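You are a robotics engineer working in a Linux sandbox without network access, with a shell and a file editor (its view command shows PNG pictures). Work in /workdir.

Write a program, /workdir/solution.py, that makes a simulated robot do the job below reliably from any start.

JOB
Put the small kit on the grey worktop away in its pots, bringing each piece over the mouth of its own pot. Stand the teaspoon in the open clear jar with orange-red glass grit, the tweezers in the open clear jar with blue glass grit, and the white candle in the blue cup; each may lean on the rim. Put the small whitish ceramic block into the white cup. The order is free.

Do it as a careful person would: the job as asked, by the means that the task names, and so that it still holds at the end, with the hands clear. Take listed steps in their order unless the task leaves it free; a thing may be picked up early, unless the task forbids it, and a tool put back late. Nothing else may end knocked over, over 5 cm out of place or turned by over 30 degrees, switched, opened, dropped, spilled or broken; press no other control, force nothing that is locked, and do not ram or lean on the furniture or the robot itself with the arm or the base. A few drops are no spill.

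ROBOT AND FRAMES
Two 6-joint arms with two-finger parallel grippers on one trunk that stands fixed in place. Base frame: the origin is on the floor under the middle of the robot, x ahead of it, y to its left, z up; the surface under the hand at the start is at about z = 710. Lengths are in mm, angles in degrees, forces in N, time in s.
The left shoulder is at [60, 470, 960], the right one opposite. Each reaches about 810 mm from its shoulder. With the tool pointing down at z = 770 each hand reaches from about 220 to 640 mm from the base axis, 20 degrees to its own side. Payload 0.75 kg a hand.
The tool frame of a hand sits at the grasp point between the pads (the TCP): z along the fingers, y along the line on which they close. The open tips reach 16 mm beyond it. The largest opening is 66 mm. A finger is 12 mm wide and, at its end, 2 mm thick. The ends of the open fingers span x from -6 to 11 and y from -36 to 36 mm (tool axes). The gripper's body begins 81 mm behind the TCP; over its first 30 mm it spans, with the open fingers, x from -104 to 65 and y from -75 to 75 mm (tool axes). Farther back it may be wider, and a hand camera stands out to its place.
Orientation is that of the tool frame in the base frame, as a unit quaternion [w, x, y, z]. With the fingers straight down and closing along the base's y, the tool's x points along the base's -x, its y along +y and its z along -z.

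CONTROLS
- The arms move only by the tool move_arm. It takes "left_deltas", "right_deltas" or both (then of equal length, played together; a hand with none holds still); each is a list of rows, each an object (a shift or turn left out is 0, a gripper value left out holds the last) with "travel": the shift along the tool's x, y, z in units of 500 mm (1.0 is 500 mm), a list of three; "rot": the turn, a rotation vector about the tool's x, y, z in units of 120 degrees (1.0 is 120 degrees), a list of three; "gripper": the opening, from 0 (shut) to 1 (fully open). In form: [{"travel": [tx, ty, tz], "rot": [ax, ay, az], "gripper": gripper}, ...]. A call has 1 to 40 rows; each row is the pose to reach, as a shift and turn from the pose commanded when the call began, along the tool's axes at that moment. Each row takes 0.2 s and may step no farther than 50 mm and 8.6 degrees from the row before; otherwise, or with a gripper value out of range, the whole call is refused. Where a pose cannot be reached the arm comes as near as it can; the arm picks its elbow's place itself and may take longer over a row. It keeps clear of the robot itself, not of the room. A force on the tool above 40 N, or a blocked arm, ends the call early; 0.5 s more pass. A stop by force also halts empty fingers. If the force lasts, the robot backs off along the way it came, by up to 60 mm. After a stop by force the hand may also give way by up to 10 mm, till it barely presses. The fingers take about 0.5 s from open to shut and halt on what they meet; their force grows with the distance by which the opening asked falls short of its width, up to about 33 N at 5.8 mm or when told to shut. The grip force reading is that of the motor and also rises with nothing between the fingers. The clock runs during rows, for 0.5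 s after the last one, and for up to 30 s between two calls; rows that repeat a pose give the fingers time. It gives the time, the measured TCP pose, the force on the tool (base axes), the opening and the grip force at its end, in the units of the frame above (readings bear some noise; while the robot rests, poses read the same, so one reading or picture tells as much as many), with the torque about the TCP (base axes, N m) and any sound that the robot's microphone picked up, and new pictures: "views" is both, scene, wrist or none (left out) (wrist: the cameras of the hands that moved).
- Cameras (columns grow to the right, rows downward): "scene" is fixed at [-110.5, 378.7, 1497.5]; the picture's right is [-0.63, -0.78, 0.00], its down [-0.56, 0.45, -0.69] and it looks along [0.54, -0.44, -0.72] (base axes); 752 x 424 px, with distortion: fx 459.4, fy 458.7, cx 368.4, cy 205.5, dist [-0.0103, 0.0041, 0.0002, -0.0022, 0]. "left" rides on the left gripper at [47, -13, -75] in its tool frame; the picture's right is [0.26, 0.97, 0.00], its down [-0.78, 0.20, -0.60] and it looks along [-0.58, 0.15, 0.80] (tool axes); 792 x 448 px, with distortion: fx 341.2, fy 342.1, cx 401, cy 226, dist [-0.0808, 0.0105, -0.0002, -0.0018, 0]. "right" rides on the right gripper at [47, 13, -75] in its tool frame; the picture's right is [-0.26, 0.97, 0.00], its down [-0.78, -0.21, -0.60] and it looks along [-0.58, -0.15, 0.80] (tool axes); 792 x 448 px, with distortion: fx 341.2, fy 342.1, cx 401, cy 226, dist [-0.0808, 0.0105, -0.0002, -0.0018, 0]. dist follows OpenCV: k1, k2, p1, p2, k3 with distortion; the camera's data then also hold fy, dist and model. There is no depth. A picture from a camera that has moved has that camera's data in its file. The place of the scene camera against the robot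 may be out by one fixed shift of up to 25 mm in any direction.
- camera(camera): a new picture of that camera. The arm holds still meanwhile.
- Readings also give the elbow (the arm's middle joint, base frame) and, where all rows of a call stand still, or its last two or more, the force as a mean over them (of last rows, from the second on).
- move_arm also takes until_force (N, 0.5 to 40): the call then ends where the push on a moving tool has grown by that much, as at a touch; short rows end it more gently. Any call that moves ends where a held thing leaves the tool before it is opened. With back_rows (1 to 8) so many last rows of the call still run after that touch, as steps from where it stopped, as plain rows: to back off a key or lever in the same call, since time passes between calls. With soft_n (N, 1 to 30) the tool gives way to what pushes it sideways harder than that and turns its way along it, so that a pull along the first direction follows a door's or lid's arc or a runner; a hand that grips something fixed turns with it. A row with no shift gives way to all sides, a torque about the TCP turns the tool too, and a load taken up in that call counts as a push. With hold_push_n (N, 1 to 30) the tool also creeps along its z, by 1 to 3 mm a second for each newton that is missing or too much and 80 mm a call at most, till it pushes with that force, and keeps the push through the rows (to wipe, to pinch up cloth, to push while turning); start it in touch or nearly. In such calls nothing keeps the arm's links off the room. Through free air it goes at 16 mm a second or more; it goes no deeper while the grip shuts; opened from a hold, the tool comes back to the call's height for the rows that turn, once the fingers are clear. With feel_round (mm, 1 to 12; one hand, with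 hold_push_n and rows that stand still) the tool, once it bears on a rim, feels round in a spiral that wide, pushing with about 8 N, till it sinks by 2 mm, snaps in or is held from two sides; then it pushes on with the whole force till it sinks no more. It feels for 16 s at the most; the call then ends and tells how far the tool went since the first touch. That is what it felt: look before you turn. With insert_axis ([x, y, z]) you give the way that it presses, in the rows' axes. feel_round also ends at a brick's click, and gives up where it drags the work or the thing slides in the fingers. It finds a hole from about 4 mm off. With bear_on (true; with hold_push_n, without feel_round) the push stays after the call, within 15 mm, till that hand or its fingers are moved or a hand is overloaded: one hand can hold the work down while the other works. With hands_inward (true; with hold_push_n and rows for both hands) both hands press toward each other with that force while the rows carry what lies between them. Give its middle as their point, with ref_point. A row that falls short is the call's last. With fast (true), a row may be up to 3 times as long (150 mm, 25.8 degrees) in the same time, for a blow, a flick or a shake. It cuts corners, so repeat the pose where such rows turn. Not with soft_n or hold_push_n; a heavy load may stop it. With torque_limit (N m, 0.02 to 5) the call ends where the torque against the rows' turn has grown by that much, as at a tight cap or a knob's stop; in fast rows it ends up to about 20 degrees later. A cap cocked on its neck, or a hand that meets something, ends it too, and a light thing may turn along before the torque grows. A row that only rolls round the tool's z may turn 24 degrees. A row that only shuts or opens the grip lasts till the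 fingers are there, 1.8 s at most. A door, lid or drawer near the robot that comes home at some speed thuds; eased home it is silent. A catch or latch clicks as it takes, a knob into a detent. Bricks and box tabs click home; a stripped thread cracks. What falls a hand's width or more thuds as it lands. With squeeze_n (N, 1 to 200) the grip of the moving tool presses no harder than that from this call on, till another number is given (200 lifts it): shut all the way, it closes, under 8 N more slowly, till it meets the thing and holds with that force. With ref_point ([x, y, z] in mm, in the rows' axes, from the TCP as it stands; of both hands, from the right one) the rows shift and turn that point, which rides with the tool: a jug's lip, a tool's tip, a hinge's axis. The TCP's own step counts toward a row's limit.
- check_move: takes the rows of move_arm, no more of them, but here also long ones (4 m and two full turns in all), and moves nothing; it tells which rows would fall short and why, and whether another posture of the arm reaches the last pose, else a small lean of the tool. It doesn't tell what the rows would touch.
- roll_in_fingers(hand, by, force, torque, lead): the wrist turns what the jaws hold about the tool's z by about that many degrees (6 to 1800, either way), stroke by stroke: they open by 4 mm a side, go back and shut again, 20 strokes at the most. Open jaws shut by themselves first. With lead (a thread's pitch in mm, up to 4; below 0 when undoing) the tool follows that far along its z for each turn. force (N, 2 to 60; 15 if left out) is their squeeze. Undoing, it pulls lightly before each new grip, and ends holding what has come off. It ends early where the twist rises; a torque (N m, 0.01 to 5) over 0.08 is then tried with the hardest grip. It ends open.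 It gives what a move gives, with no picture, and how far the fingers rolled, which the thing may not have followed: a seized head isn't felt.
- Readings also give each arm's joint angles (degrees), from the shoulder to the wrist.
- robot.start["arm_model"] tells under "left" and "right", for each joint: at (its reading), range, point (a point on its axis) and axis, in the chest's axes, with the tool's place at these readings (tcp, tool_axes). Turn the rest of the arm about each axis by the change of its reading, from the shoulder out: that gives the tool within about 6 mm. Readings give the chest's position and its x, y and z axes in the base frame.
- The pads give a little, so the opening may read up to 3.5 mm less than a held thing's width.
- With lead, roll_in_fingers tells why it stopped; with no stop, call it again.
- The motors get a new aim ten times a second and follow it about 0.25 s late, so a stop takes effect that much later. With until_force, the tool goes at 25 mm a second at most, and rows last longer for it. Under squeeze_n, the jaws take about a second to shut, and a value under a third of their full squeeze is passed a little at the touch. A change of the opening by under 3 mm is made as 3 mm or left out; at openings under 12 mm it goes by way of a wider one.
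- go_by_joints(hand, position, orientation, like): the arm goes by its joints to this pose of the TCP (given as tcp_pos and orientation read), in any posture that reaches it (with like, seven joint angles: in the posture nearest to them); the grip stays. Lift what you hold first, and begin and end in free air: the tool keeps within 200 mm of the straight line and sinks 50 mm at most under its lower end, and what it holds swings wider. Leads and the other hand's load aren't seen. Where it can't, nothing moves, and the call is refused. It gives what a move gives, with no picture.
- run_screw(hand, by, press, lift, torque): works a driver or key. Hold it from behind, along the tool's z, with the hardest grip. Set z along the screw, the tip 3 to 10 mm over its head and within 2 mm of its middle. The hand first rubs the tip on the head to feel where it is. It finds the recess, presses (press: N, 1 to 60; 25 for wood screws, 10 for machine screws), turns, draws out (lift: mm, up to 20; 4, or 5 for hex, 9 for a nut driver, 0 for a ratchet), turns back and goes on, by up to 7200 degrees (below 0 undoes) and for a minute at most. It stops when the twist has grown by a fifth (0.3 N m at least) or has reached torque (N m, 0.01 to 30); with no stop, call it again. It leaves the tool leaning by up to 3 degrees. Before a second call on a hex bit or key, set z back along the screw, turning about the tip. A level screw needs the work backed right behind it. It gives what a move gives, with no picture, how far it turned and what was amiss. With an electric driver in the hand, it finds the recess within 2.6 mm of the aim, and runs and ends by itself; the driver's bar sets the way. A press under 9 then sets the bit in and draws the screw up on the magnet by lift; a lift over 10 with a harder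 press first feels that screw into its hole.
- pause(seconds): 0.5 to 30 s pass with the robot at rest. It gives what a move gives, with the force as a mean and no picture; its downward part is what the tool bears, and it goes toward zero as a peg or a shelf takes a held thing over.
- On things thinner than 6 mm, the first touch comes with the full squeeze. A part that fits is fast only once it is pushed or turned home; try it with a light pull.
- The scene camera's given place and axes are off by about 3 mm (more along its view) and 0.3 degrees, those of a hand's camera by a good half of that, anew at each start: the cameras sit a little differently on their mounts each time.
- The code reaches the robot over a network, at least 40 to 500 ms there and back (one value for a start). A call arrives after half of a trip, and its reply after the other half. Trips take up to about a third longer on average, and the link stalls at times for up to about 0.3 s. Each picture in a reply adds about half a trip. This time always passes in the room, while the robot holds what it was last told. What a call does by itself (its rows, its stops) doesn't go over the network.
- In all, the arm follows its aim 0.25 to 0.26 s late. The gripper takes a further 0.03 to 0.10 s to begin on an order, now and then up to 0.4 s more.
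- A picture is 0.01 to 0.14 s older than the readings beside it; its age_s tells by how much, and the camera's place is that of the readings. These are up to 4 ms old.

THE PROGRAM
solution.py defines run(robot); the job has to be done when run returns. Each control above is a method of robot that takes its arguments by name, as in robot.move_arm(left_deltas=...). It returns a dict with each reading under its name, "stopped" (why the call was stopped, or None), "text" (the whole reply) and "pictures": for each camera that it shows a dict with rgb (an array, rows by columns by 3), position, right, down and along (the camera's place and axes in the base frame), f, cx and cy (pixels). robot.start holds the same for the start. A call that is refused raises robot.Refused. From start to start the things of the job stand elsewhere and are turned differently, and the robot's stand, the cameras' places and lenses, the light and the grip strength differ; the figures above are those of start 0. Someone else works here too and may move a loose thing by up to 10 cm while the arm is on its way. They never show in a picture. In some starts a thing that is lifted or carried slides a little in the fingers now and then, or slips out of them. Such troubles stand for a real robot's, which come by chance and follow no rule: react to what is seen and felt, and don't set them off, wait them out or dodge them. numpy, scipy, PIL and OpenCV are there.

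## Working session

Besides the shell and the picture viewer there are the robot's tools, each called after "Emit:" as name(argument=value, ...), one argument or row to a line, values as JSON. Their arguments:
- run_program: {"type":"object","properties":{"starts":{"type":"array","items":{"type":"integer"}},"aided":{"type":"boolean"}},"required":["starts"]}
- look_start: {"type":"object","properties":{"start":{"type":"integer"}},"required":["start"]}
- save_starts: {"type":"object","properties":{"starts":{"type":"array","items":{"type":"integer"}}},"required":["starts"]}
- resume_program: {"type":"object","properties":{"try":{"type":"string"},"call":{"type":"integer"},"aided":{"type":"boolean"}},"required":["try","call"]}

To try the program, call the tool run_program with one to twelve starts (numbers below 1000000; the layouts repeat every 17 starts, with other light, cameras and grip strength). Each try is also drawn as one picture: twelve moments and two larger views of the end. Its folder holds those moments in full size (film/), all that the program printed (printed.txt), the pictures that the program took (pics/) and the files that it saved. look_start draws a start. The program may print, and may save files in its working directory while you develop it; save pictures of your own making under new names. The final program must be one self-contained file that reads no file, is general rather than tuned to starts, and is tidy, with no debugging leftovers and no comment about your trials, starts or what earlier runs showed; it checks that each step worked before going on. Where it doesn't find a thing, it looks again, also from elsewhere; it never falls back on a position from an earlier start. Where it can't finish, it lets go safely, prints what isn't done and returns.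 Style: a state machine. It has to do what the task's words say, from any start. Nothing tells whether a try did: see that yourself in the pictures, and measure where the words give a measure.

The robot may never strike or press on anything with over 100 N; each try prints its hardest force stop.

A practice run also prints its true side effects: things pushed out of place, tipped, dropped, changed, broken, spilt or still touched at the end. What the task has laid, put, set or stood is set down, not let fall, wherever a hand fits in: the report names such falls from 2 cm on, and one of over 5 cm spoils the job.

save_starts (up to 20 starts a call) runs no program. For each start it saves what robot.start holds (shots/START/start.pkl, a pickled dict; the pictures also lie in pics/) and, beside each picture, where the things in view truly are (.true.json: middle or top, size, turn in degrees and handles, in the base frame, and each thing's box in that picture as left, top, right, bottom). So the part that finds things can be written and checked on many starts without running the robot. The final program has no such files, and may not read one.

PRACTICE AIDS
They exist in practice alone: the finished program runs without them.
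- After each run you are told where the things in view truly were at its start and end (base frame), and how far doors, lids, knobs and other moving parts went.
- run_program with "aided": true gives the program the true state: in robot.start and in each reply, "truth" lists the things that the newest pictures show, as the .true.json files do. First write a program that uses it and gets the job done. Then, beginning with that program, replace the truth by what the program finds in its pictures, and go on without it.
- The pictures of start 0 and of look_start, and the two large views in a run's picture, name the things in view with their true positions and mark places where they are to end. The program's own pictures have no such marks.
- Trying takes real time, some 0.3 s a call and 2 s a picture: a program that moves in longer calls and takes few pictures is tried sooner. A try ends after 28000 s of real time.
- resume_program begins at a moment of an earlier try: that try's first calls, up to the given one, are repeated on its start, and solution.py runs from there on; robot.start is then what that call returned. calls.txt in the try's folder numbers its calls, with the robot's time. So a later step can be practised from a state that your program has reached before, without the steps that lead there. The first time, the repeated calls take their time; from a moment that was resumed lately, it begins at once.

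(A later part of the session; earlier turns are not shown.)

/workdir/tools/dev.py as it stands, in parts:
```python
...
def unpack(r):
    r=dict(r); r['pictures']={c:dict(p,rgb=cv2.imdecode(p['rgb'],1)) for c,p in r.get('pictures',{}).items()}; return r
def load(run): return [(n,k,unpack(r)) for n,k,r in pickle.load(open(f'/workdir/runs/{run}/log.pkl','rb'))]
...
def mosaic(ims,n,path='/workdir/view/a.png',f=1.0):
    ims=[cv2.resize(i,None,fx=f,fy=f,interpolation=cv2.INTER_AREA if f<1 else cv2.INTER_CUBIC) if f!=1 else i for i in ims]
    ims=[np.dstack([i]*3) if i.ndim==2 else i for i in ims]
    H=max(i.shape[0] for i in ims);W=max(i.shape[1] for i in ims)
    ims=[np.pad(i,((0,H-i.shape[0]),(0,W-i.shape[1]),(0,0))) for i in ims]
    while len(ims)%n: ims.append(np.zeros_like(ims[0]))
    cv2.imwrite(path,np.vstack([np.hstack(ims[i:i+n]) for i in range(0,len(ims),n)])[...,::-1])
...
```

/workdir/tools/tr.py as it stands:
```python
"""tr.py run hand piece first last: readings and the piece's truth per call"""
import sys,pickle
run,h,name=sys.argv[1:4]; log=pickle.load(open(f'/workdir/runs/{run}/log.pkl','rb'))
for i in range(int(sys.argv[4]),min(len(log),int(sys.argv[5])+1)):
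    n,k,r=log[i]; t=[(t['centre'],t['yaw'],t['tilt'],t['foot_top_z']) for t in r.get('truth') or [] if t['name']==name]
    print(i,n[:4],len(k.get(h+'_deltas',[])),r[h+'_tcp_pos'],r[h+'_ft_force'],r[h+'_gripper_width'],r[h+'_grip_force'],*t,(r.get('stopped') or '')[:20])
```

Emit:
run_program(
  starts=[121,23,28,29,30,34,20,48],
  aided=true,
)

```text
start 121: the program ran to its end; ended at 1253 s after 636 calls; force stops 0; side effects: tweezers on the floor; tweezers was dropped, not set down; picture: runs/018_start121/film.png
truly, at the start (base frame, mm): teaspoon middle [356.0, -175.0, 717.0], turned -152.0 degrees; jar use orange top [524.0, -43.0, 714.0], turned 26.0 degrees; tweezers middle [435.0, 112.0, 711.0], turned 86.0 degrees; jar use blue top [498.0, 83.0, 714.0], turned 166.0 degrees; spare candle middle [353.0, 280.0, 719.0], turned -90.0 degrees; cup top [489.0, 192.0, 714.0], turned 88.0 degrees; tall kiln post middle [344.0, -278.0, 735.0], turned 170.0 degrees; mixing cup middle [533.0, -292.0, 738.0], turned 11.0 degrees; frit jar middle [524.0, -43.0, 767.0], turned 26.0 degrees; frit jar middle [498.0, 83.0, 767.0], turned 166.0 degrees; tweezers arm middle [436.0, 125.0, 715.0], turned to -0.0 degrees (shut 0.0, open 4.0); frit stock jar middle [693.0, 104.0, 1065.0], turned -104.0 degrees; mixing cup middle [489.0, 192.0, 738.0], turned 88.0 degrees; jar lid middle [698.0, -197.0, 1012.0], turned -96.0 degrees; frit stock jar middle [704.0, 179.0, 1065.0], turned -82.0 degrees; powder stock jar middle [698.0, -197.0, 960.0], turned -96.0 degrees
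truly, at the end (base frame, mm): teaspoon middle [535.0, -38.0, 786.0], turned -164.0 degrees; tweezers middle [82.0, 300.0, 1.0], turned -35.0 degrees; jar use blue top [498.0, 83.0, 714.0], turned 166.0 degrees; spare candle middle [490.0, 189.0, 781.0], turned -46.0 degrees; cup top [491.0, 191.0, 714.0], turned 89.0 degrees; tall kiln post middle [539.0, -290.0, 739.0], turned -130.0 degrees; mixing cup middle [534.0, -292.0, 738.0], turned 12.0 degrees; powder stock jar middle [701.0, -309.0, 1137.0], turned -105.0 degrees; jar lid middle [693.0, -343.0, 1012.0], turned -86.0 degrees; frit stock jar middle [701.0, 347.0, 1065.0], turned -89.0 degrees; powder stock jar middle [704.0, -383.0, 1137.0], turned -108.0 degrees; frit stock jar middle [700.0, 361.0, 1213.0], turned -103.0 degrees; jar lid middle [701.0, -309.0, 1189.0], turned -105.0 degrees; frit stock jar middle [699.0, 260.0, 1065.0], turned -84.0 degrees; frit stock jar middle [700.0, 274.0, 1213.0], turned -88.0 degrees; powder stock jar middle [704.0, -234.0, 1137.0], turned -85.0 degrees
truly, parts that move: tweezers arm turns from 0 (shut) to 4 (open) degrees: -0 at the start, -0 to 2.3 on the way, -0 at the end
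grasp: the fingers shut to 0 mm on the tweezers
approach: the candle is not where it was
Not done: the tweezers is not in the jar with blue grit.

start 23: the program ran to its end; ended at 660 s after 445 calls; force stops 0; side effects: none; picture: runs/018_start23/film.png
truly, at the start (base frame, mm): teaspoon middle [318.0, -85.0, 717.0], turned 14.0 degrees; jar use orange top [456.0, 11.0, 714.0], turned -70.0 degrees; tweezers middle [306.0, 232.0, 711.0], turned 65.0 degrees; jar use blue top [442.0, 115.0, 714.0], turned -170.0 degrees; spare candle middle [303.0, 330.0, 719.0], turned -90.0 degrees; cup top [445.0, 333.0, 714.0], turned 24.0 degrees; tall kiln post middle [434.0, -307.0, 735.0], turned -126.0 degrees; mixing cup middle [454.0, -110.0, 738.0], turned 111.0 degrees; jar lid middle [651.0, 318.0, 968.0], turned -98.0 degrees; jar lid middle [650.0, 239.0, 968.0], turned -109.0 degrees; frit stock jar middle [649.0, 310.0, 1065.0], turned -84.0 degrees; frit stock jar middle [651.0, 318.0, 916.0], turned -98.0 degrees; frit stock jar middle [650.0, 239.0, 916.0], turned -109.0 degrees; frit stock jar middle [654.0, 229.0, 1065.0], turned -82.0 degrees; jar lid middle [655.0, 404.0, 968.0], turned -104.0 degrees; frit stock jar middle [651.0, 397.0, 1065.0], turned -89.0 degrees
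truly, at the end (base frame, mm): teaspoon middle [455.0, 22.0, 784.0], turned -91.0 degrees; jar use orange top [456.0, 11.0, 714.0], turned -70.0 degrees; tweezers middle [432.0, 122.0, 794.0], turned 162.0 degrees; jar use blue top [442.0, 115.0, 714.0], turned -170.0 degrees; spare candle middle [448.0, 333.0, 781.0], turned 111.0 degrees; cup top [445.0, 333.0, 714.0], turned 24.0 degrees; tall kiln post middle [460.0, -111.0, 739.0], turned -139.0 degrees; mixing cup middle [456.0, -110.0, 738.0], turned 111.0 degrees; jar lid middle [649.0, 310.0, 1117.0], turned -84.0 degrees; frit stock jar middle [649.0, 310.0, 1065.0], turned -84.0 degrees; jar lid middle [651.0, 397.0, 1117.0], turned -89.0 degrees; frit stock jar middle [651.0, 397.0, 1065.0], turned -89.0 degrees; frit stock jar middle [650.0, 325.0, 1213.0], turned -88.0 degrees; powder stock jar middle [643.0, -293.0, 960.0], turned -86.0 degrees; frit stock jar middle [654.0, 229.0, 1065.0], turned -82.0 degrees; powder stock jar middle [651.0, -407.0, 960.0], turned -92.0 degrees
truly, parts that move: tweezers arm turns from 0 (shut) to 4 (open) degrees: -0 at the start, -0 to 0.1 on the way, -0 at the end
approach: the blue cup is not where it was
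Not confirmed: the teaspoon was not seen in the jar with orange-red grit.

start 28: the program ran to its end; ended at 534 s after 376 calls; force stops 0; side effects: none; picture: runs/018_start28/film.png
truly, at the start (base frame, mm): teaspoon middle [347.0, 41.0, 717.0], turned 79.0 degrees; jar use orange top [485.0, -13.0, 714.0], turned 69.0 degrees; tweezers middle [526.0, 352.0, 711.0], turned 3.0 degrees; jar use blue top [514.0, 91.0, 714.0], turned -133.0 degrees; spare candle middle [353.0, 330.0, 719.0], turned -90.0 degrees; cup top [503.0, 273.0, 714.0], turned 154.0 degrees; tall kiln post middle [369.0, -250.0, 735.0], turned -140.0 degrees; mixing cup middle [495.0, -144.0, 738.0], turned 53.0 degrees; frit jar middle [485.0, -13.0, 767.0], turned 69.0 degrees; frit stock jar middle [693.0, 154.0, 1065.0], turned -104.0 degrees; frit stock jar middle [704.0, 229.0, 1065.0], turned -82.0 degrees; jar lid middle [693.0, 154.0, 1117.0], turned -104.0 degrees; jar lid middle [704.0, 229.0, 1117.0], turned -82.0 degrees; frit stock jar middle [699.0, 310.0, 1065.0], turned -84.0 degrees; jar lid middle [699.0, 310.0, 1117.0], turned -84.0 degrees; jar lid middle [700.0, 239.0, 968.0], turned -109.0 degrees
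truly, at the end (base frame, mm): teaspoon middle [500.0, -11.0, 790.0], turned -168.0 degrees; jar use orange top [485.0, -13.0, 714.0], turned 69.0 degrees; tweezers middle [525.0, 81.0, 792.0], turned 125.0 degrees; jar use blue top [514.0, 91.0, 714.0], turned -133.0 degrees; spare candle middle [506.0, 274.0, 781.0], turned 104.0 degrees; cup top [504.0, 273.0, 714.0], turned 154.0 degrees; tall kiln post middle [504.0, -139.0, 739.0], turned 139.0 degrees; mixing cup middle [498.0, -143.0, 738.0], turned 54.0 degrees; powder stock jar middle [704.0, -333.0, 1137.0], turned -108.0 degrees; jar lid middle [693.0, -293.0, 1012.0], turned -86.0 degrees; powder stock jar middle [701.0, -259.0, 1137.0], turned -105.0 degrees; jar lid middle [699.0, 310.0, 1117.0], turned -84.0 degrees; powder stock jar middle [704.0, -413.0, 1137.0], turned -111.0 degrees; frit stock jar middle [699.0, 310.0, 1065.0], turned -84.0 degrees; jar lid middle [701.0, -407.0, 1012.0], turned -92.0 degrees; jar lid middle [701.0, 397.0, 1117.0], turned -89.0 degrees
truly, parts that move: tweezers arm turns from 0 (shut) to 4 (open) degrees: -0 at the start, -0 to -0 on the way, -0 at the end
approach: the candle is not where it was

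start 29: the program ran to its end; ended at 529 s after 376 calls; force stops 0; side effects: none; picture: runs/018_start29/film.png
truly, at the start (base frame, mm): teaspoon middle [371.0, -252.0, 717.0], turned -65.0 degrees; jar use orange top [524.0, -77.0, 714.0], turned -16.0 degrees; tweezers middle [306.0, 82.0, 711.0], turned -105.0 degrees; jar use blue top [428.0, -15.0, 714.0], turned 18.0 degrees; spare candle middle [353.0, 280.0, 719.0], turned -90.0 degrees; cup top [520.0, 297.0, 714.0], turned 82.0 degrees; tall kiln post middle [499.0, -201.0, 735.0], turned -83.0 degrees; mixing cup middle [527.0, -287.0, 738.0], turned -101.0 degrees; tweezers arm middle [303.0, 70.0, 715.0], turned to -0.0 degrees (shut 0.0, open 4.0); frit jar middle [428.0, -15.0, 767.0], turned 18.0 degrees; mixing cup middle [520.0, 297.0, 738.0], turned 82.0 degrees; jar lid middle [700.0, 189.0, 968.0], turned -109.0 degrees; frit stock jar middle [693.0, 104.0, 1065.0], turned -104.0 degrees; frit stock jar middle [704.0, 179.0, 1065.0], turned -82.0 degrees; frit stock jar middle [700.0, 189.0, 916.0], turned -109.0 degrees; frit stock jar middle [699.0, 260.0, 1065.0], turned -84.0 degrees
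truly, at the end (base frame, mm): teaspoon middle [526.0, -66.0, 786.0], turned -108.0 degrees; jar use orange top [524.0, -77.0, 714.0], turned -16.0 degrees; tweezers middle [419.0, -28.0, 792.0], turned 46.0 degrees; jar use blue top [428.0, -15.0, 714.0], turned 18.0 degrees; spare candle middle [522.0, 296.0, 781.0], turned 114.0 degrees; cup top [522.0, 296.0, 714.0], turned 82.0 degrees; tall kiln post middle [530.0, -296.0, 739.0], turned -99.0 degrees; mixing cup middle [528.0, -289.0, 738.0], turned -101.0 degrees; jar lid middle [701.0, 347.0, 1117.0], turned -89.0 degrees; frit stock jar middle [701.0, 347.0, 1065.0], turned -89.0 degrees; jar lid middle [699.0, 260.0, 1117.0], turned -84.0 degrees; frit stock jar middle [700.0, 361.0, 1213.0], turned -103.0 degrees; jar lid middle [700.0, 434.0, 1117.0], turned -91.0 degrees; frit stock jar middle [699.0, 260.0, 1065.0], turned -84.0 degrees; frit stock jar middle [700.0, 274.0, 1213.0], turned -88.0 degrees; frit stock jar middle [700.0, 434.0, 1065.0], turned -91.0 degrees
truly, parts that move: tweezers arm turns from 0 (shut) to 4 (open) degrees: -0 at the start, -0 to -0 on the way, -0 at the end
approach: the tweezers is not where it was

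start 30: the program ran to its end; ended at 864 s after 460 calls; force stops 0; side effects: none; picture: runs/018_start30/film.png
truly, at the start (base frame, mm): teaspoon middle [386.0, -189.0, 717.0], turned 141.0 degrees; jar use orange top [518.0, 7.0, 714.0], turned 77.0 degrees; tweezers middle [376.0, 145.0, 711.0], turned 157.0 degrees; jar use blue top [498.0, 106.0, 714.0], turned -163.0 degrees; spare candle middle [353.0, 330.0, 719.0], turned -90.0 degrees; cup top [522.0, 320.0, 714.0], turned 166.0 degrees; tall kiln post middle [451.0, -331.0, 735.0], turned -54.0 degrees; mixing cup middle [402.0, -48.0, 738.0], turned 23.0 degrees; tweezers arm middle [365.0, 150.0, 715.0], turned to -0.0 degrees (shut 0.0, open 4.0); frit jar middle [518.0, 7.0, 767.0], turned 77.0 degrees; powder stock jar middle [698.0, -147.0, 960.0], turned -96.0 degrees; frit jar middle [498.0, 106.0, 767.0], turned -163.0 degrees; powder stock jar middle [694.0, -221.0, 960.0], turned -89.0 degrees; powder stock jar middle [705.0, -60.0, 960.0], turned -82.0 degrees; powder stock jar middle [693.0, -293.0, 960.0], turned -86.0 degrees; powder stock jar middle [704.0, -184.0, 1137.0], turned -85.0 degrees
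truly, at the end (base frame, mm): teaspoon middle [511.0, -5.0, 783.0], turned 58.0 degrees; jar use orange top [518.0, 7.0, 714.0], turned 77.0 degrees; tweezers middle [485.0, 107.0, 794.0], turned 177.0 degrees; jar use blue top [498.0, 106.0, 714.0], turned -163.0 degrees; spare candle middle [526.0, 319.0, 781.0], turned 114.0 degrees; cup top [525.0, 319.0, 714.0], turned 166.0 degrees; tall kiln post middle [403.0, -51.0, 739.0], turned -9.0 degrees; mixing cup middle [402.0, -49.0, 738.0], turned 24.0 degrees; frit stock jar middle [699.0, 310.0, 1065.0], turned -84.0 degrees; powder stock jar middle [704.0, -333.0, 1137.0], turned -108.0 degrees; frit stock jar middle [701.0, 397.0, 1065.0], turned -89.0 degrees; frit stock jar middle [700.0, 324.0, 1213.0], turned -88.0 degrees; powder stock jar middle [701.0, -259.0, 1137.0], turned -105.0 degrees; frit stock jar middle [700.0, 411.0, 1213.0], turned -103.0 degrees; tweezers arm middle [479.0, 107.0, 805.0], turned to -0.0 degrees (shut 0.0, open 4.0); frit stock jar middle [704.0, 229.0, 1065.0], turned -82.0 degrees
truly, parts that move: tweezers arm turns from 0 (shut) to 4 (open) degrees: -0 at the start, -0 to 0.2 on the way, -0 at the end
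approach: the block is not where it was
approach: the block is not where it was
approach: the block is not where it was

start 34: the program ran to its end; ended at 553 s after 364 calls; force stops 0; side effects: none; picture: runs/018_start34/film.png
truly, at the start (base frame, mm): teaspoon middle [320.0, -46.0, 717.0], turned -102.0 degrees; jar use orange top [486.0, -21.0, 714.0], turned -40.0 degrees; tweezers middle [394.0, 130.0, 711.0], turned -108.0 degrees; jar use blue top [535.0, 119.0, 714.0], turned 84.0 degrees; spare candle middle [353.0, 330.0, 719.0], turned -90.0 degrees; cup top [514.0, 292.0, 714.0], turned 98.0 degrees; tall kiln post middle [416.0, -239.0, 735.0], turned -169.0 degrees; mixing cup middle [533.0, -159.0, 738.0], turned 73.0 degrees; tweezers arm middle [390.0, 119.0, 715.0], turned to -0.0 degrees (shut 0.0, open 4.0); frit jar middle [535.0, 119.0, 767.0], turned 84.0 degrees; mixing cup middle [514.0, 292.0, 738.0], turned 98.0 degrees; jar lid middle [700.0, 239.0, 968.0], turned -109.0 degrees; jar lid middle [704.0, 159.0, 968.0], turned -94.0 degrees; frit stock jar middle [704.0, 229.0, 1065.0], turned -82.0 degrees; frit jar middle [486.0, -21.0, 767.0], turned -40.0 degrees; frit stock jar middle [700.0, 239.0, 916.0], turned -109.0 degrees
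truly, at the end (base frame, mm): teaspoon middle [498.0, -18.0, 786.0], turned -167.0 degrees; jar use orange top [486.0, -21.0, 714.0], turned -41.0 degrees; tweezers middle [545.0, 111.0, 791.0], turned 135.0 degrees; jar use blue top [535.0, 119.0, 714.0], turned 84.0 degrees; spare candle middle [516.0, 292.0, 781.0], turned 115.0 degrees; cup top [516.0, 291.0, 714.0], turned 98.0 degrees; tall kiln post middle [541.0, -154.0, 739.0], turned 47.0 degrees; mixing cup middle [535.0, -158.0, 738.0], turned 73.0 degrees; frit stock jar middle [699.0, 310.0, 1065.0], turned -84.0 degrees; frit stock jar middle [701.0, 397.0, 1065.0], turned -89.0 degrees; frit stock jar middle [700.0, 325.0, 1213.0], turned -88.0 degrees; powder stock jar middle [704.0, -333.0, 1137.0], turned -108.0 degrees; jar lid middle [693.0, -293.0, 1012.0], turned -86.0 degrees; powder stock jar middle [701.0, -259.0, 1137.0], turned -105.0 degrees; frit stock jar middle [700.0, 411.0, 1213.0], turned -103.0 degrees; powder stock jar middle [704.0, -413.0, 1137.0], turned -111.0 degrees
truly, parts that move: tweezers arm turns from 0 (shut) to 4 (open) degrees: -0 at the start, -0 to -0 on the way, -0 at the end
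approach: the candle is not where it was

start 20: the program ran to its end; ended at 522 s after 321 calls; force stops 0; side effects: none; picture: runs/018_start20/film.png
truly, at the start (base frame, mm): teaspoon middle [328.0, 30.0, 717.0], turned -161.0 degrees; jar use orange top [540.0, 41.0, 714.0], turned 122.0 degrees; tweezers middle [382.0, 141.0, 711.0], turned -33.0 degrees; jar use blue top [513.0, 214.0, 714.0], turned 46.0 degrees; spare candle middle [353.0, 380.0, 719.0], turned -90.0 degrees; cup top [518.0, 388.0, 714.0], turned -25.0 degrees; tall kiln post middle [471.0, -221.0, 735.0], turned 23.0 degrees; mixing cup middle [502.0, -130.0, 738.0], turned 144.0 degrees; frit jar middle [513.0, 214.0, 767.0], turned 46.0 degrees; tweezers arm middle [393.0, 135.0, 715.0], turned to -0.0 degrees (shut 0.0, open 4.0); jar lid middle [704.0, 209.0, 968.0], turned -94.0 degrees; jar lid middle [700.0, 289.0, 968.0], turned -109.0 degrees; frit stock jar middle [704.0, 209.0, 916.0], turned -94.0 degrees; jar lid middle [706.0, 79.0, 1012.0], turned -95.0 degrees; frit stock jar middle [700.0, 289.0, 916.0], turned -109.0 degrees; frit jar middle [540.0, 41.0, 767.0], turned 122.0 degrees
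truly, at the end (base frame, mm): teaspoon middle [554.0, 42.0, 785.0], turned 163.0 degrees; jar use orange top [540.0, 41.0, 714.0], turned 122.0 degrees; tweezers middle [522.0, 203.0, 792.0], turned 127.0 degrees; jar use blue top [513.0, 214.0, 714.0], turned 46.0 degrees; spare candle middle [520.0, 388.0, 781.0], turned 92.0 degrees; tall kiln post middle [505.0, -138.0, 739.0], turned 29.0 degrees; mixing cup middle [502.0, -132.0, 738.0], turned 143.0 degrees; tweezers arm middle [516.0, 204.0, 780.0], turned to -0.0 degrees (shut 0.0, open 4.0); frit jar middle [513.0, 214.0, 767.0], turned 46.0 degrees; powder stock jar middle [701.0, -357.0, 960.0], turned -92.0 degrees; mixing cup middle [519.0, 388.0, 738.0], turned -25.0 degrees
truly, parts that move: tweezers arm turns from 0 (shut) to 4 (open) degrees: -0 at the start, -0 to -0 on the way, -0 at the end

start 48: the program ran to its end; ended at 746 s after 455 calls; force stops 0; side effects: none; picture: runs/018_start48/film.png
truly, at the start (base frame, mm): teaspoon middle [363.0, -119.0, 717.0], turned 105.0 degrees; jar use orange top [490.0, -80.0, 714.0], turned -149.0 degrees; tweezers middle [520.0, 192.0, 711.0], turned -5.0 degrees; jar use blue top [426.0, 109.0, 714.0], turned 37.0 degrees; spare candle middle [303.0, 330.0, 719.0], turned -90.0 degrees; cup top [483.0, 269.0, 714.0], turned -176.0 degrees; tall kiln post middle [343.0, -298.0, 735.0], turned -123.0 degrees; mixing cup middle [458.0, -235.0, 738.0], turned -153.0 degrees; frit jar middle [426.0, 109.0, 767.0], turned 37.0 degrees; frit jar middle [490.0, -80.0, 767.0], turned -149.0 degrees; jar lid middle [654.0, 159.0, 968.0], turned -94.0 degrees; jar lid middle [650.0, 239.0, 968.0], turned -109.0 degrees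; frit stock jar middle [654.0, 159.0, 916.0], turned -94.0 degrees; mixing cup middle [483.0, 269.0, 738.0], turned -176.0 degrees; frit stock jar middle [650.0, 239.0, 916.0], turned -109.0 degrees; jar lid middle [651.0, 318.0, 968.0], turned -98.0 degrees
truly, at the end (base frame, mm): teaspoon middle [500.0, -72.0, 786.0], turned -132.0 degrees; tweezers middle [421.0, 95.0, 792.0], turned 60.0 degrees; jar use blue top [426.0, 109.0, 714.0], turned 36.0 degrees; spare candle middle [487.0, 268.0, 781.0], turned 81.0 degrees; cup top [486.0, 268.0, 714.0], turned -177.0 degrees; tall kiln post middle [463.0, -235.0, 739.0], turned -61.0 degrees; mixing cup middle [459.0, -234.0, 738.0], turned -153.0 degrees; tweezers arm middle [420.0, 101.0, 780.0], turned to -0.0 degrees (shut 0.0, open 4.0); mixing cup middle [486.0, 268.0, 738.0], turned -177.0 degrees; frit jar middle [426.0, 109.0, 767.0], turned 36.0 degrees; frit stock jar middle [651.0, 493.0, 916.0], turned -101.0 degrees; jar lid middle [650.0, 578.0, 968.0], turned -91.0 degrees; frit stock jar middle [654.0, 159.0, 916.0], turned -94.0 degrees
truly, parts that move: tweezers arm turns from 0 (shut) to 4 (open) degrees: -0 at the start, -0 to 0.4 on the way, -0 at the end
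approach: the teaspoon is not where it was
Not confirmed: the teaspoon was not seen in the jar with orange-red grit.
```

```bash
cd /workdir
grep "plan\|shut\|TROUBLE\|DOUBT\| check \|find tw\|lost tw\|hold\|down\|upright\|STATE \(NUDGE\|LAY\)" runs/018_start121/notes.txt | tr -s ' ' | cut -c1-130 | head -40
```

```text
[98] find tweezers 0 [429.9 111.9 86.5] [0.4 8.1 8.3]
[98] plan block right [ 0. 48. 0. 0. 1. 46. 0.] 23.87 False
[109] shut 25.00 [2.4 1.2 0.1] [-8.1 -6.5 8. ]
[132] down [ 4.8 -0. -1.8] TRUE [538.0, -290.0, 739.0] yaw -131.0 tilt 1 z [714.0, 765.0]
[140] check 0.83 TRUE [539.0, -290.0, 739.0] yaw -130.0 tilt 0 z [714.0, 764.0]
[140] plan tweezers left [ 0. 42. 0. -20. 0. 26. 10.6] -5.06 True
[161] shut 0.00 [ 2.4 -1. -0.9] [-2.8 3.3 -0.5]
[161] TROUBLE the fingers shut to 0 mm on the tweezers
[196] lost tweezers 0.00
[226] lost tweezers -0.00
[256] lost tweezers 0.09
[256] plan teaspoon right [ 0. 125. 15. 0. 1. 28. 2.] 12.21 False
[271] shut 8.30 [ 1.8 1.2 -1.2] [14.9 12.6 0.3]
[282] upright [-2.2 1.2 2.8] 0.75 0.78
[282] hold 8.30 [ -0.2 0.5 141.7] TRUE [524.0, -43.0, 920.0] yaw 151.0 tilt 90 z [850.0, 990.0]
[297] down [-0.6 1.6 -4. ] TRUE [523.0, -41.0, 785.0] yaw 63.0 tilt 90 z [715.0, 855.0]
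[305] upright [13.1 11.8 4. ] 0.33 1.00
[305] check 0.33 TRUE [535.0, -38.0, 786.0] yaw -164.0 tilt 78 z [716.0, 856.0]
[335] lost tweezers 0.00
[365] lost tweezers 0.00
[395] lost tweezers 0.08
[395] plan candle left [ 0. 85. 25. 12. 1. 38. 1.8] 20.01 False
[402] recheck candle 32 [-0.2 0.7 -0.3] 0.95 0.77 0.07 DOUBT
[402] TROUBLE the candle is not where it was
[437] lost tweezers 0.00
[467] lost tweezers 0.00
[497] lost tweezers 0.06
[497] plan candle left [ 0. 85. 25. 12. 1. 38. 1.8] 20.01 False
[504] recheck candle 32 [ 0. -0.2 0.9] 0.95 0.78 0.06 DOUBT
[515] shut 16.20 [ 0.7 -2.9 -0.9] [-0.5 0.2 -0.1]
[523] upright [-1.7 0.3 1.2] 0.75 0.74
[523] hold 16.20 [-0.5 -0.5 82.6] TRUE [487.0, 192.0, 862.0] yaw -47.0 tilt 1 z [795.0, 929.0]
[538] down [ 0.4 -2.8 -4.6] TRUE [489.0, 190.0, 781.0] yaw -46.0 tilt 1 z [714.0, 848.0]
[546] upright [ 0.1 -6.7 0.3] 0.48 1.00
[546] check 0.48 TRUE [490.0, 189.0, 781.0] yaw -46.0 tilt 0 z [714.0, 848.0]
[576] lost tweezers 0.00
[606] lost tweezers 0.00
[636] lost tweezers 0.00
```

View /workdir/runs/018_start121/film.png

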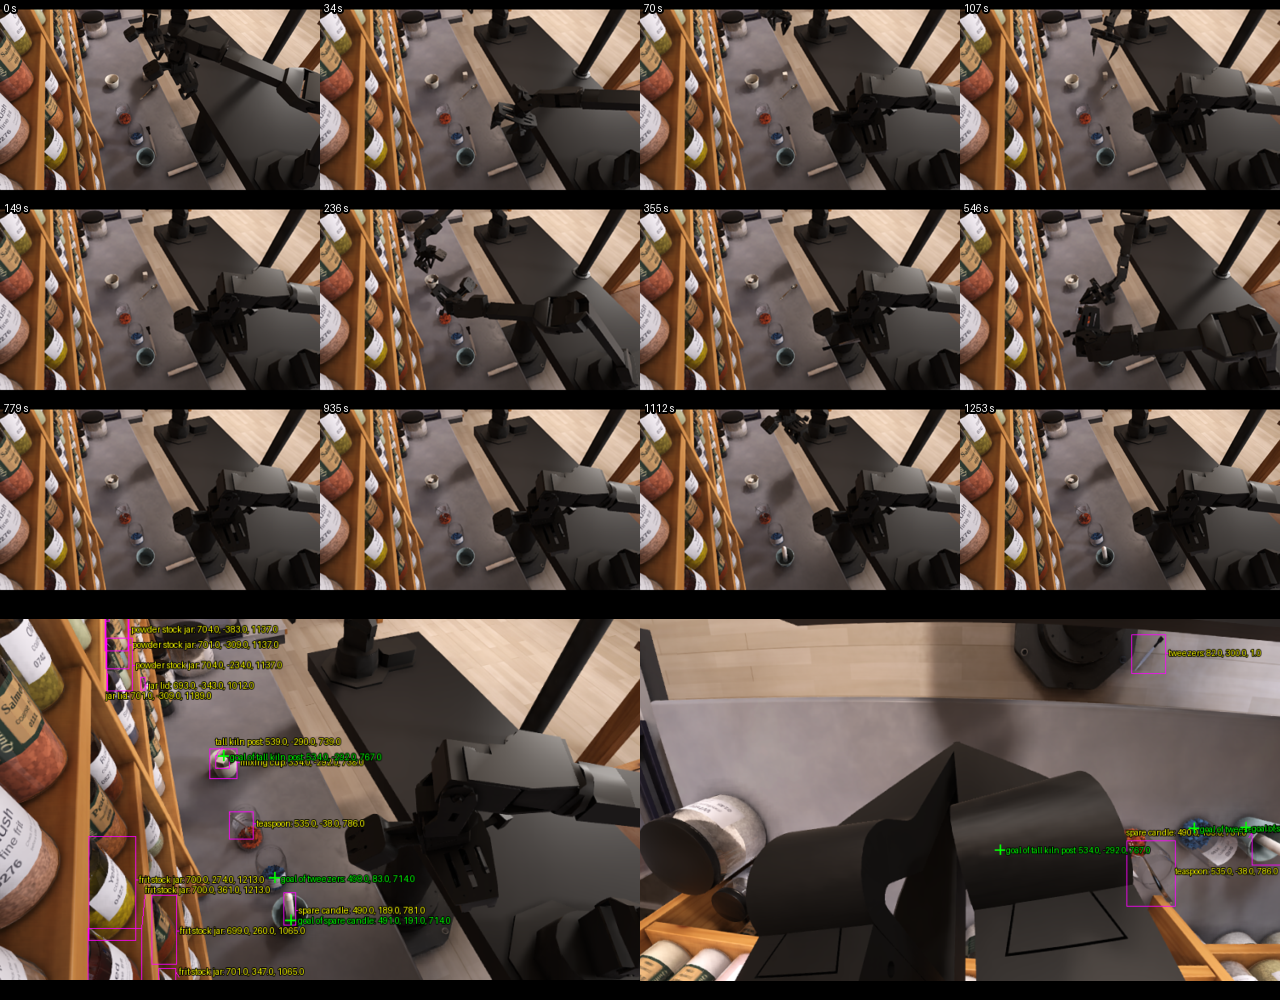

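```bash
cd /workdir && python3 tools/tr.py 018_start121 left tweezers 154 169 | cut -c1-150; echo; python3 tools/tr.py 017_start121 left tweezers 156 164 | cut -c1-150; python3 - <<'EOF'
import sys; sys.path.insert(0,'/workdir/tools')
from dev import *
import os
fs=sorted(os.listdir('/workdir/runs/018_start121/film')); print(fs)
log=pickle.load(open('/workdir/runs/018_start121/log.pkl','rb'))
ims=[unpack(r)['pictures']['left']['rgb'] for i,(n,k,r) in enumerate(log) if 149<=i<=170 and 'left' in r['pictures']]
mosaic(ims[:4],2,f=0.85)
EOF
```

```text
154 move 1 [432.2, 143.2, 731.6] [2.6, -5.5, -0.2] 25.8 0.1 ([435.0, 112.0, 711.0], 86.0, 0, [710.0, 712.0]) 
155 move 1 [431.9, 143.1, 731.5] [3.1, -4.4, -3.3] 16.8 0.0 ([435.0, 112.0, 711.0], 86.0, 0, [710.0, 712.0]) 
156 move 2 [431.0, 144.0, 730.1] [4.7, -5.5, 7.5] 16.7 0.1 ([435.0, 112.0, 711.0], 86.0, 0, [710.0, 712.0]) 
157 move 1 [431.1, 143.9, 730.1] [-11.7, 13.4, 10.4] 16.8 0.1 ([435.0, 112.0, 711.0], 86.0, 0, [710.0, 712.0]) 
158 move 1 [432.0, 142.9, 730.0] [-14.1, 16.5, 13.7] 16.8 0.7 ([435.0, 112.0, 711.0], 86.0, 0, [710.0, 712.0]) 
159 move 1 [432.1, 142.9, 730.0] [-14.1, 15.2, 17.2] 17.2 1.8 ([435.0, 112.0, 711.0], 86.0, 0, [710.0, 712.0]) 
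160 move 1 [432.4, 143.0, 730.2] [2.5, -3.5, -0.7] 16.8 0.0 ([435.0, 112.0, 711.0], 86.0, 0, [710.0, 712.0]) 
161 move 1 [433.1, 143.1, 731.7] [-2.8, 3.3, -0.5] 0.0 31.4 ([435.0, 112.0, 716.0], 89.0, 69, [703.0, 730.0]) 
162 move 1 [434.6, 142.4, 733.6] [0.2, 2.1, 1.6] 25.8 0.1 ([430.0, 112.0, 715.0], 91.0, 36, [705.0, 726.0]) 
163 paus 0 [434.5, 142.4, 733.6] [0.7, 2.3, 1.4] 25.8 0.1 ([430.0, 112.0, 715.0], 91.0, 36, [705.0, 726.0]) 
164 move 7 [436.1, 143.5, 803.1] [-1.4, 1.2, -9.4] 26.0 0.1 ([433.0, 112.0, 787.0], 95.0, 39, [771.0, 804.0]) 
165 go_b 0 [414.3, 254.6, 952.2] [-1.8, 0.5, -9.4] 26.0 0.1 ([434.0, 225.0, 935.0], 142.0, 50, [925.0, 946.0]) 
166 go_b 0 [304.1, 341.8, 1100.7] [0.7, -1.9, -8.3] 26.0 0.1 ([333.0, 326.0, 1079.0], 177.0, 56, [1053.0, 1104.0]) 
167 move 1 [303.2, 342.9, 1101.3] [1.0, 0.2, -3.1] 1.4 33.2 ([334.0, 334.0, 1076.0], 169.0, 71, [1044.0, 1108.0]) 
168 go_b 0 [304.6, 343.0, 1098.4] [2.6, 0.1, 7.1] 1.4 32.5 ([336.0, 334.0, 1073.0], 168.0, 70, [1041.0, 1105.0]) 
169 move 1 [304.7, 343.0, 1098.1] [1.9, 0.7, 8.0] 1.4 32.8 ([336.0, 334.0, 1073.0], 168.0, 70, [1041.0, 1105.0]) 

156 move 1 [432.4, 143.1, 729.9] [-14.3, 14.3, 14.9] 17.2 1.0 ([441.0, 193.0, 711.0], 87.0, 0, [710.0, 712.0]) 
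157 move 1 [432.4, 143.1, 729.9] [4.3, -4.9, 0.9] 17.2 1.1 ([441.0, 193.0, 711.0], 87.0, 0, [710.0, 712.0]) 
158 move 1 [432.4, 142.8, 730.0] [5.1, -5.7, -1.8] 0.0 24.9 ([447.0, 192.0, 711.0], 91.0, 0, [710.0, 712.0]) 
159 move 1 [434.0, 142.8, 731.7] [4.7, -3.4, -1.6] 25.8 0.1 ([447.0, 192.0, 711.0], 91.0, 0, [710.0, 712.0]) 
160 paus 0 [434.0, 142.8, 731.7] [5.1, -2.4, -1.7] 25.8 0.0 ([447.0, 192.0, 711.0], 91.0, 0, [710.0, 712.0]) 
161 move 7 [434.0, 142.4, 802.5] [0.6, -0.3, -9.5] 26.0 0.0 ([447.0, 192.0, 711.0], 91.0, 0, [710.0, 712.0]) 
162 go_b 0 [413.4, 254.1, 950.3] [-1.5, 0.2, -10.2] 26.0 0.1 ([447.0, 192.0, 711.0], 91.0, 0, [710.0, 712.0]) 
163 go_b 0 [303.8, 342.5, 1100.5] [-1.1, 0.0, -10.0] 26.0 0.1 ([447.0, 192.0, 711.0], 91.0, 0, [710.0, 712.0]) 
164 move 1 [302.9, 342.5, 1102.0] [-3.0, 1.2, -10.1] 0.0 25.6 ([447.0, 192.0, 711.0], 91.0, 0, [710.0, 712.0]) 
['00_0s.png', '01_34s.png', '02_70s.png', '03_107s.png', '04_149s.png', '05_236s.png', '06_355s.png', '07_546s.png', '08_779s.png', '09_935s.png', '10_1112s.png', '11_1253s.png']
```

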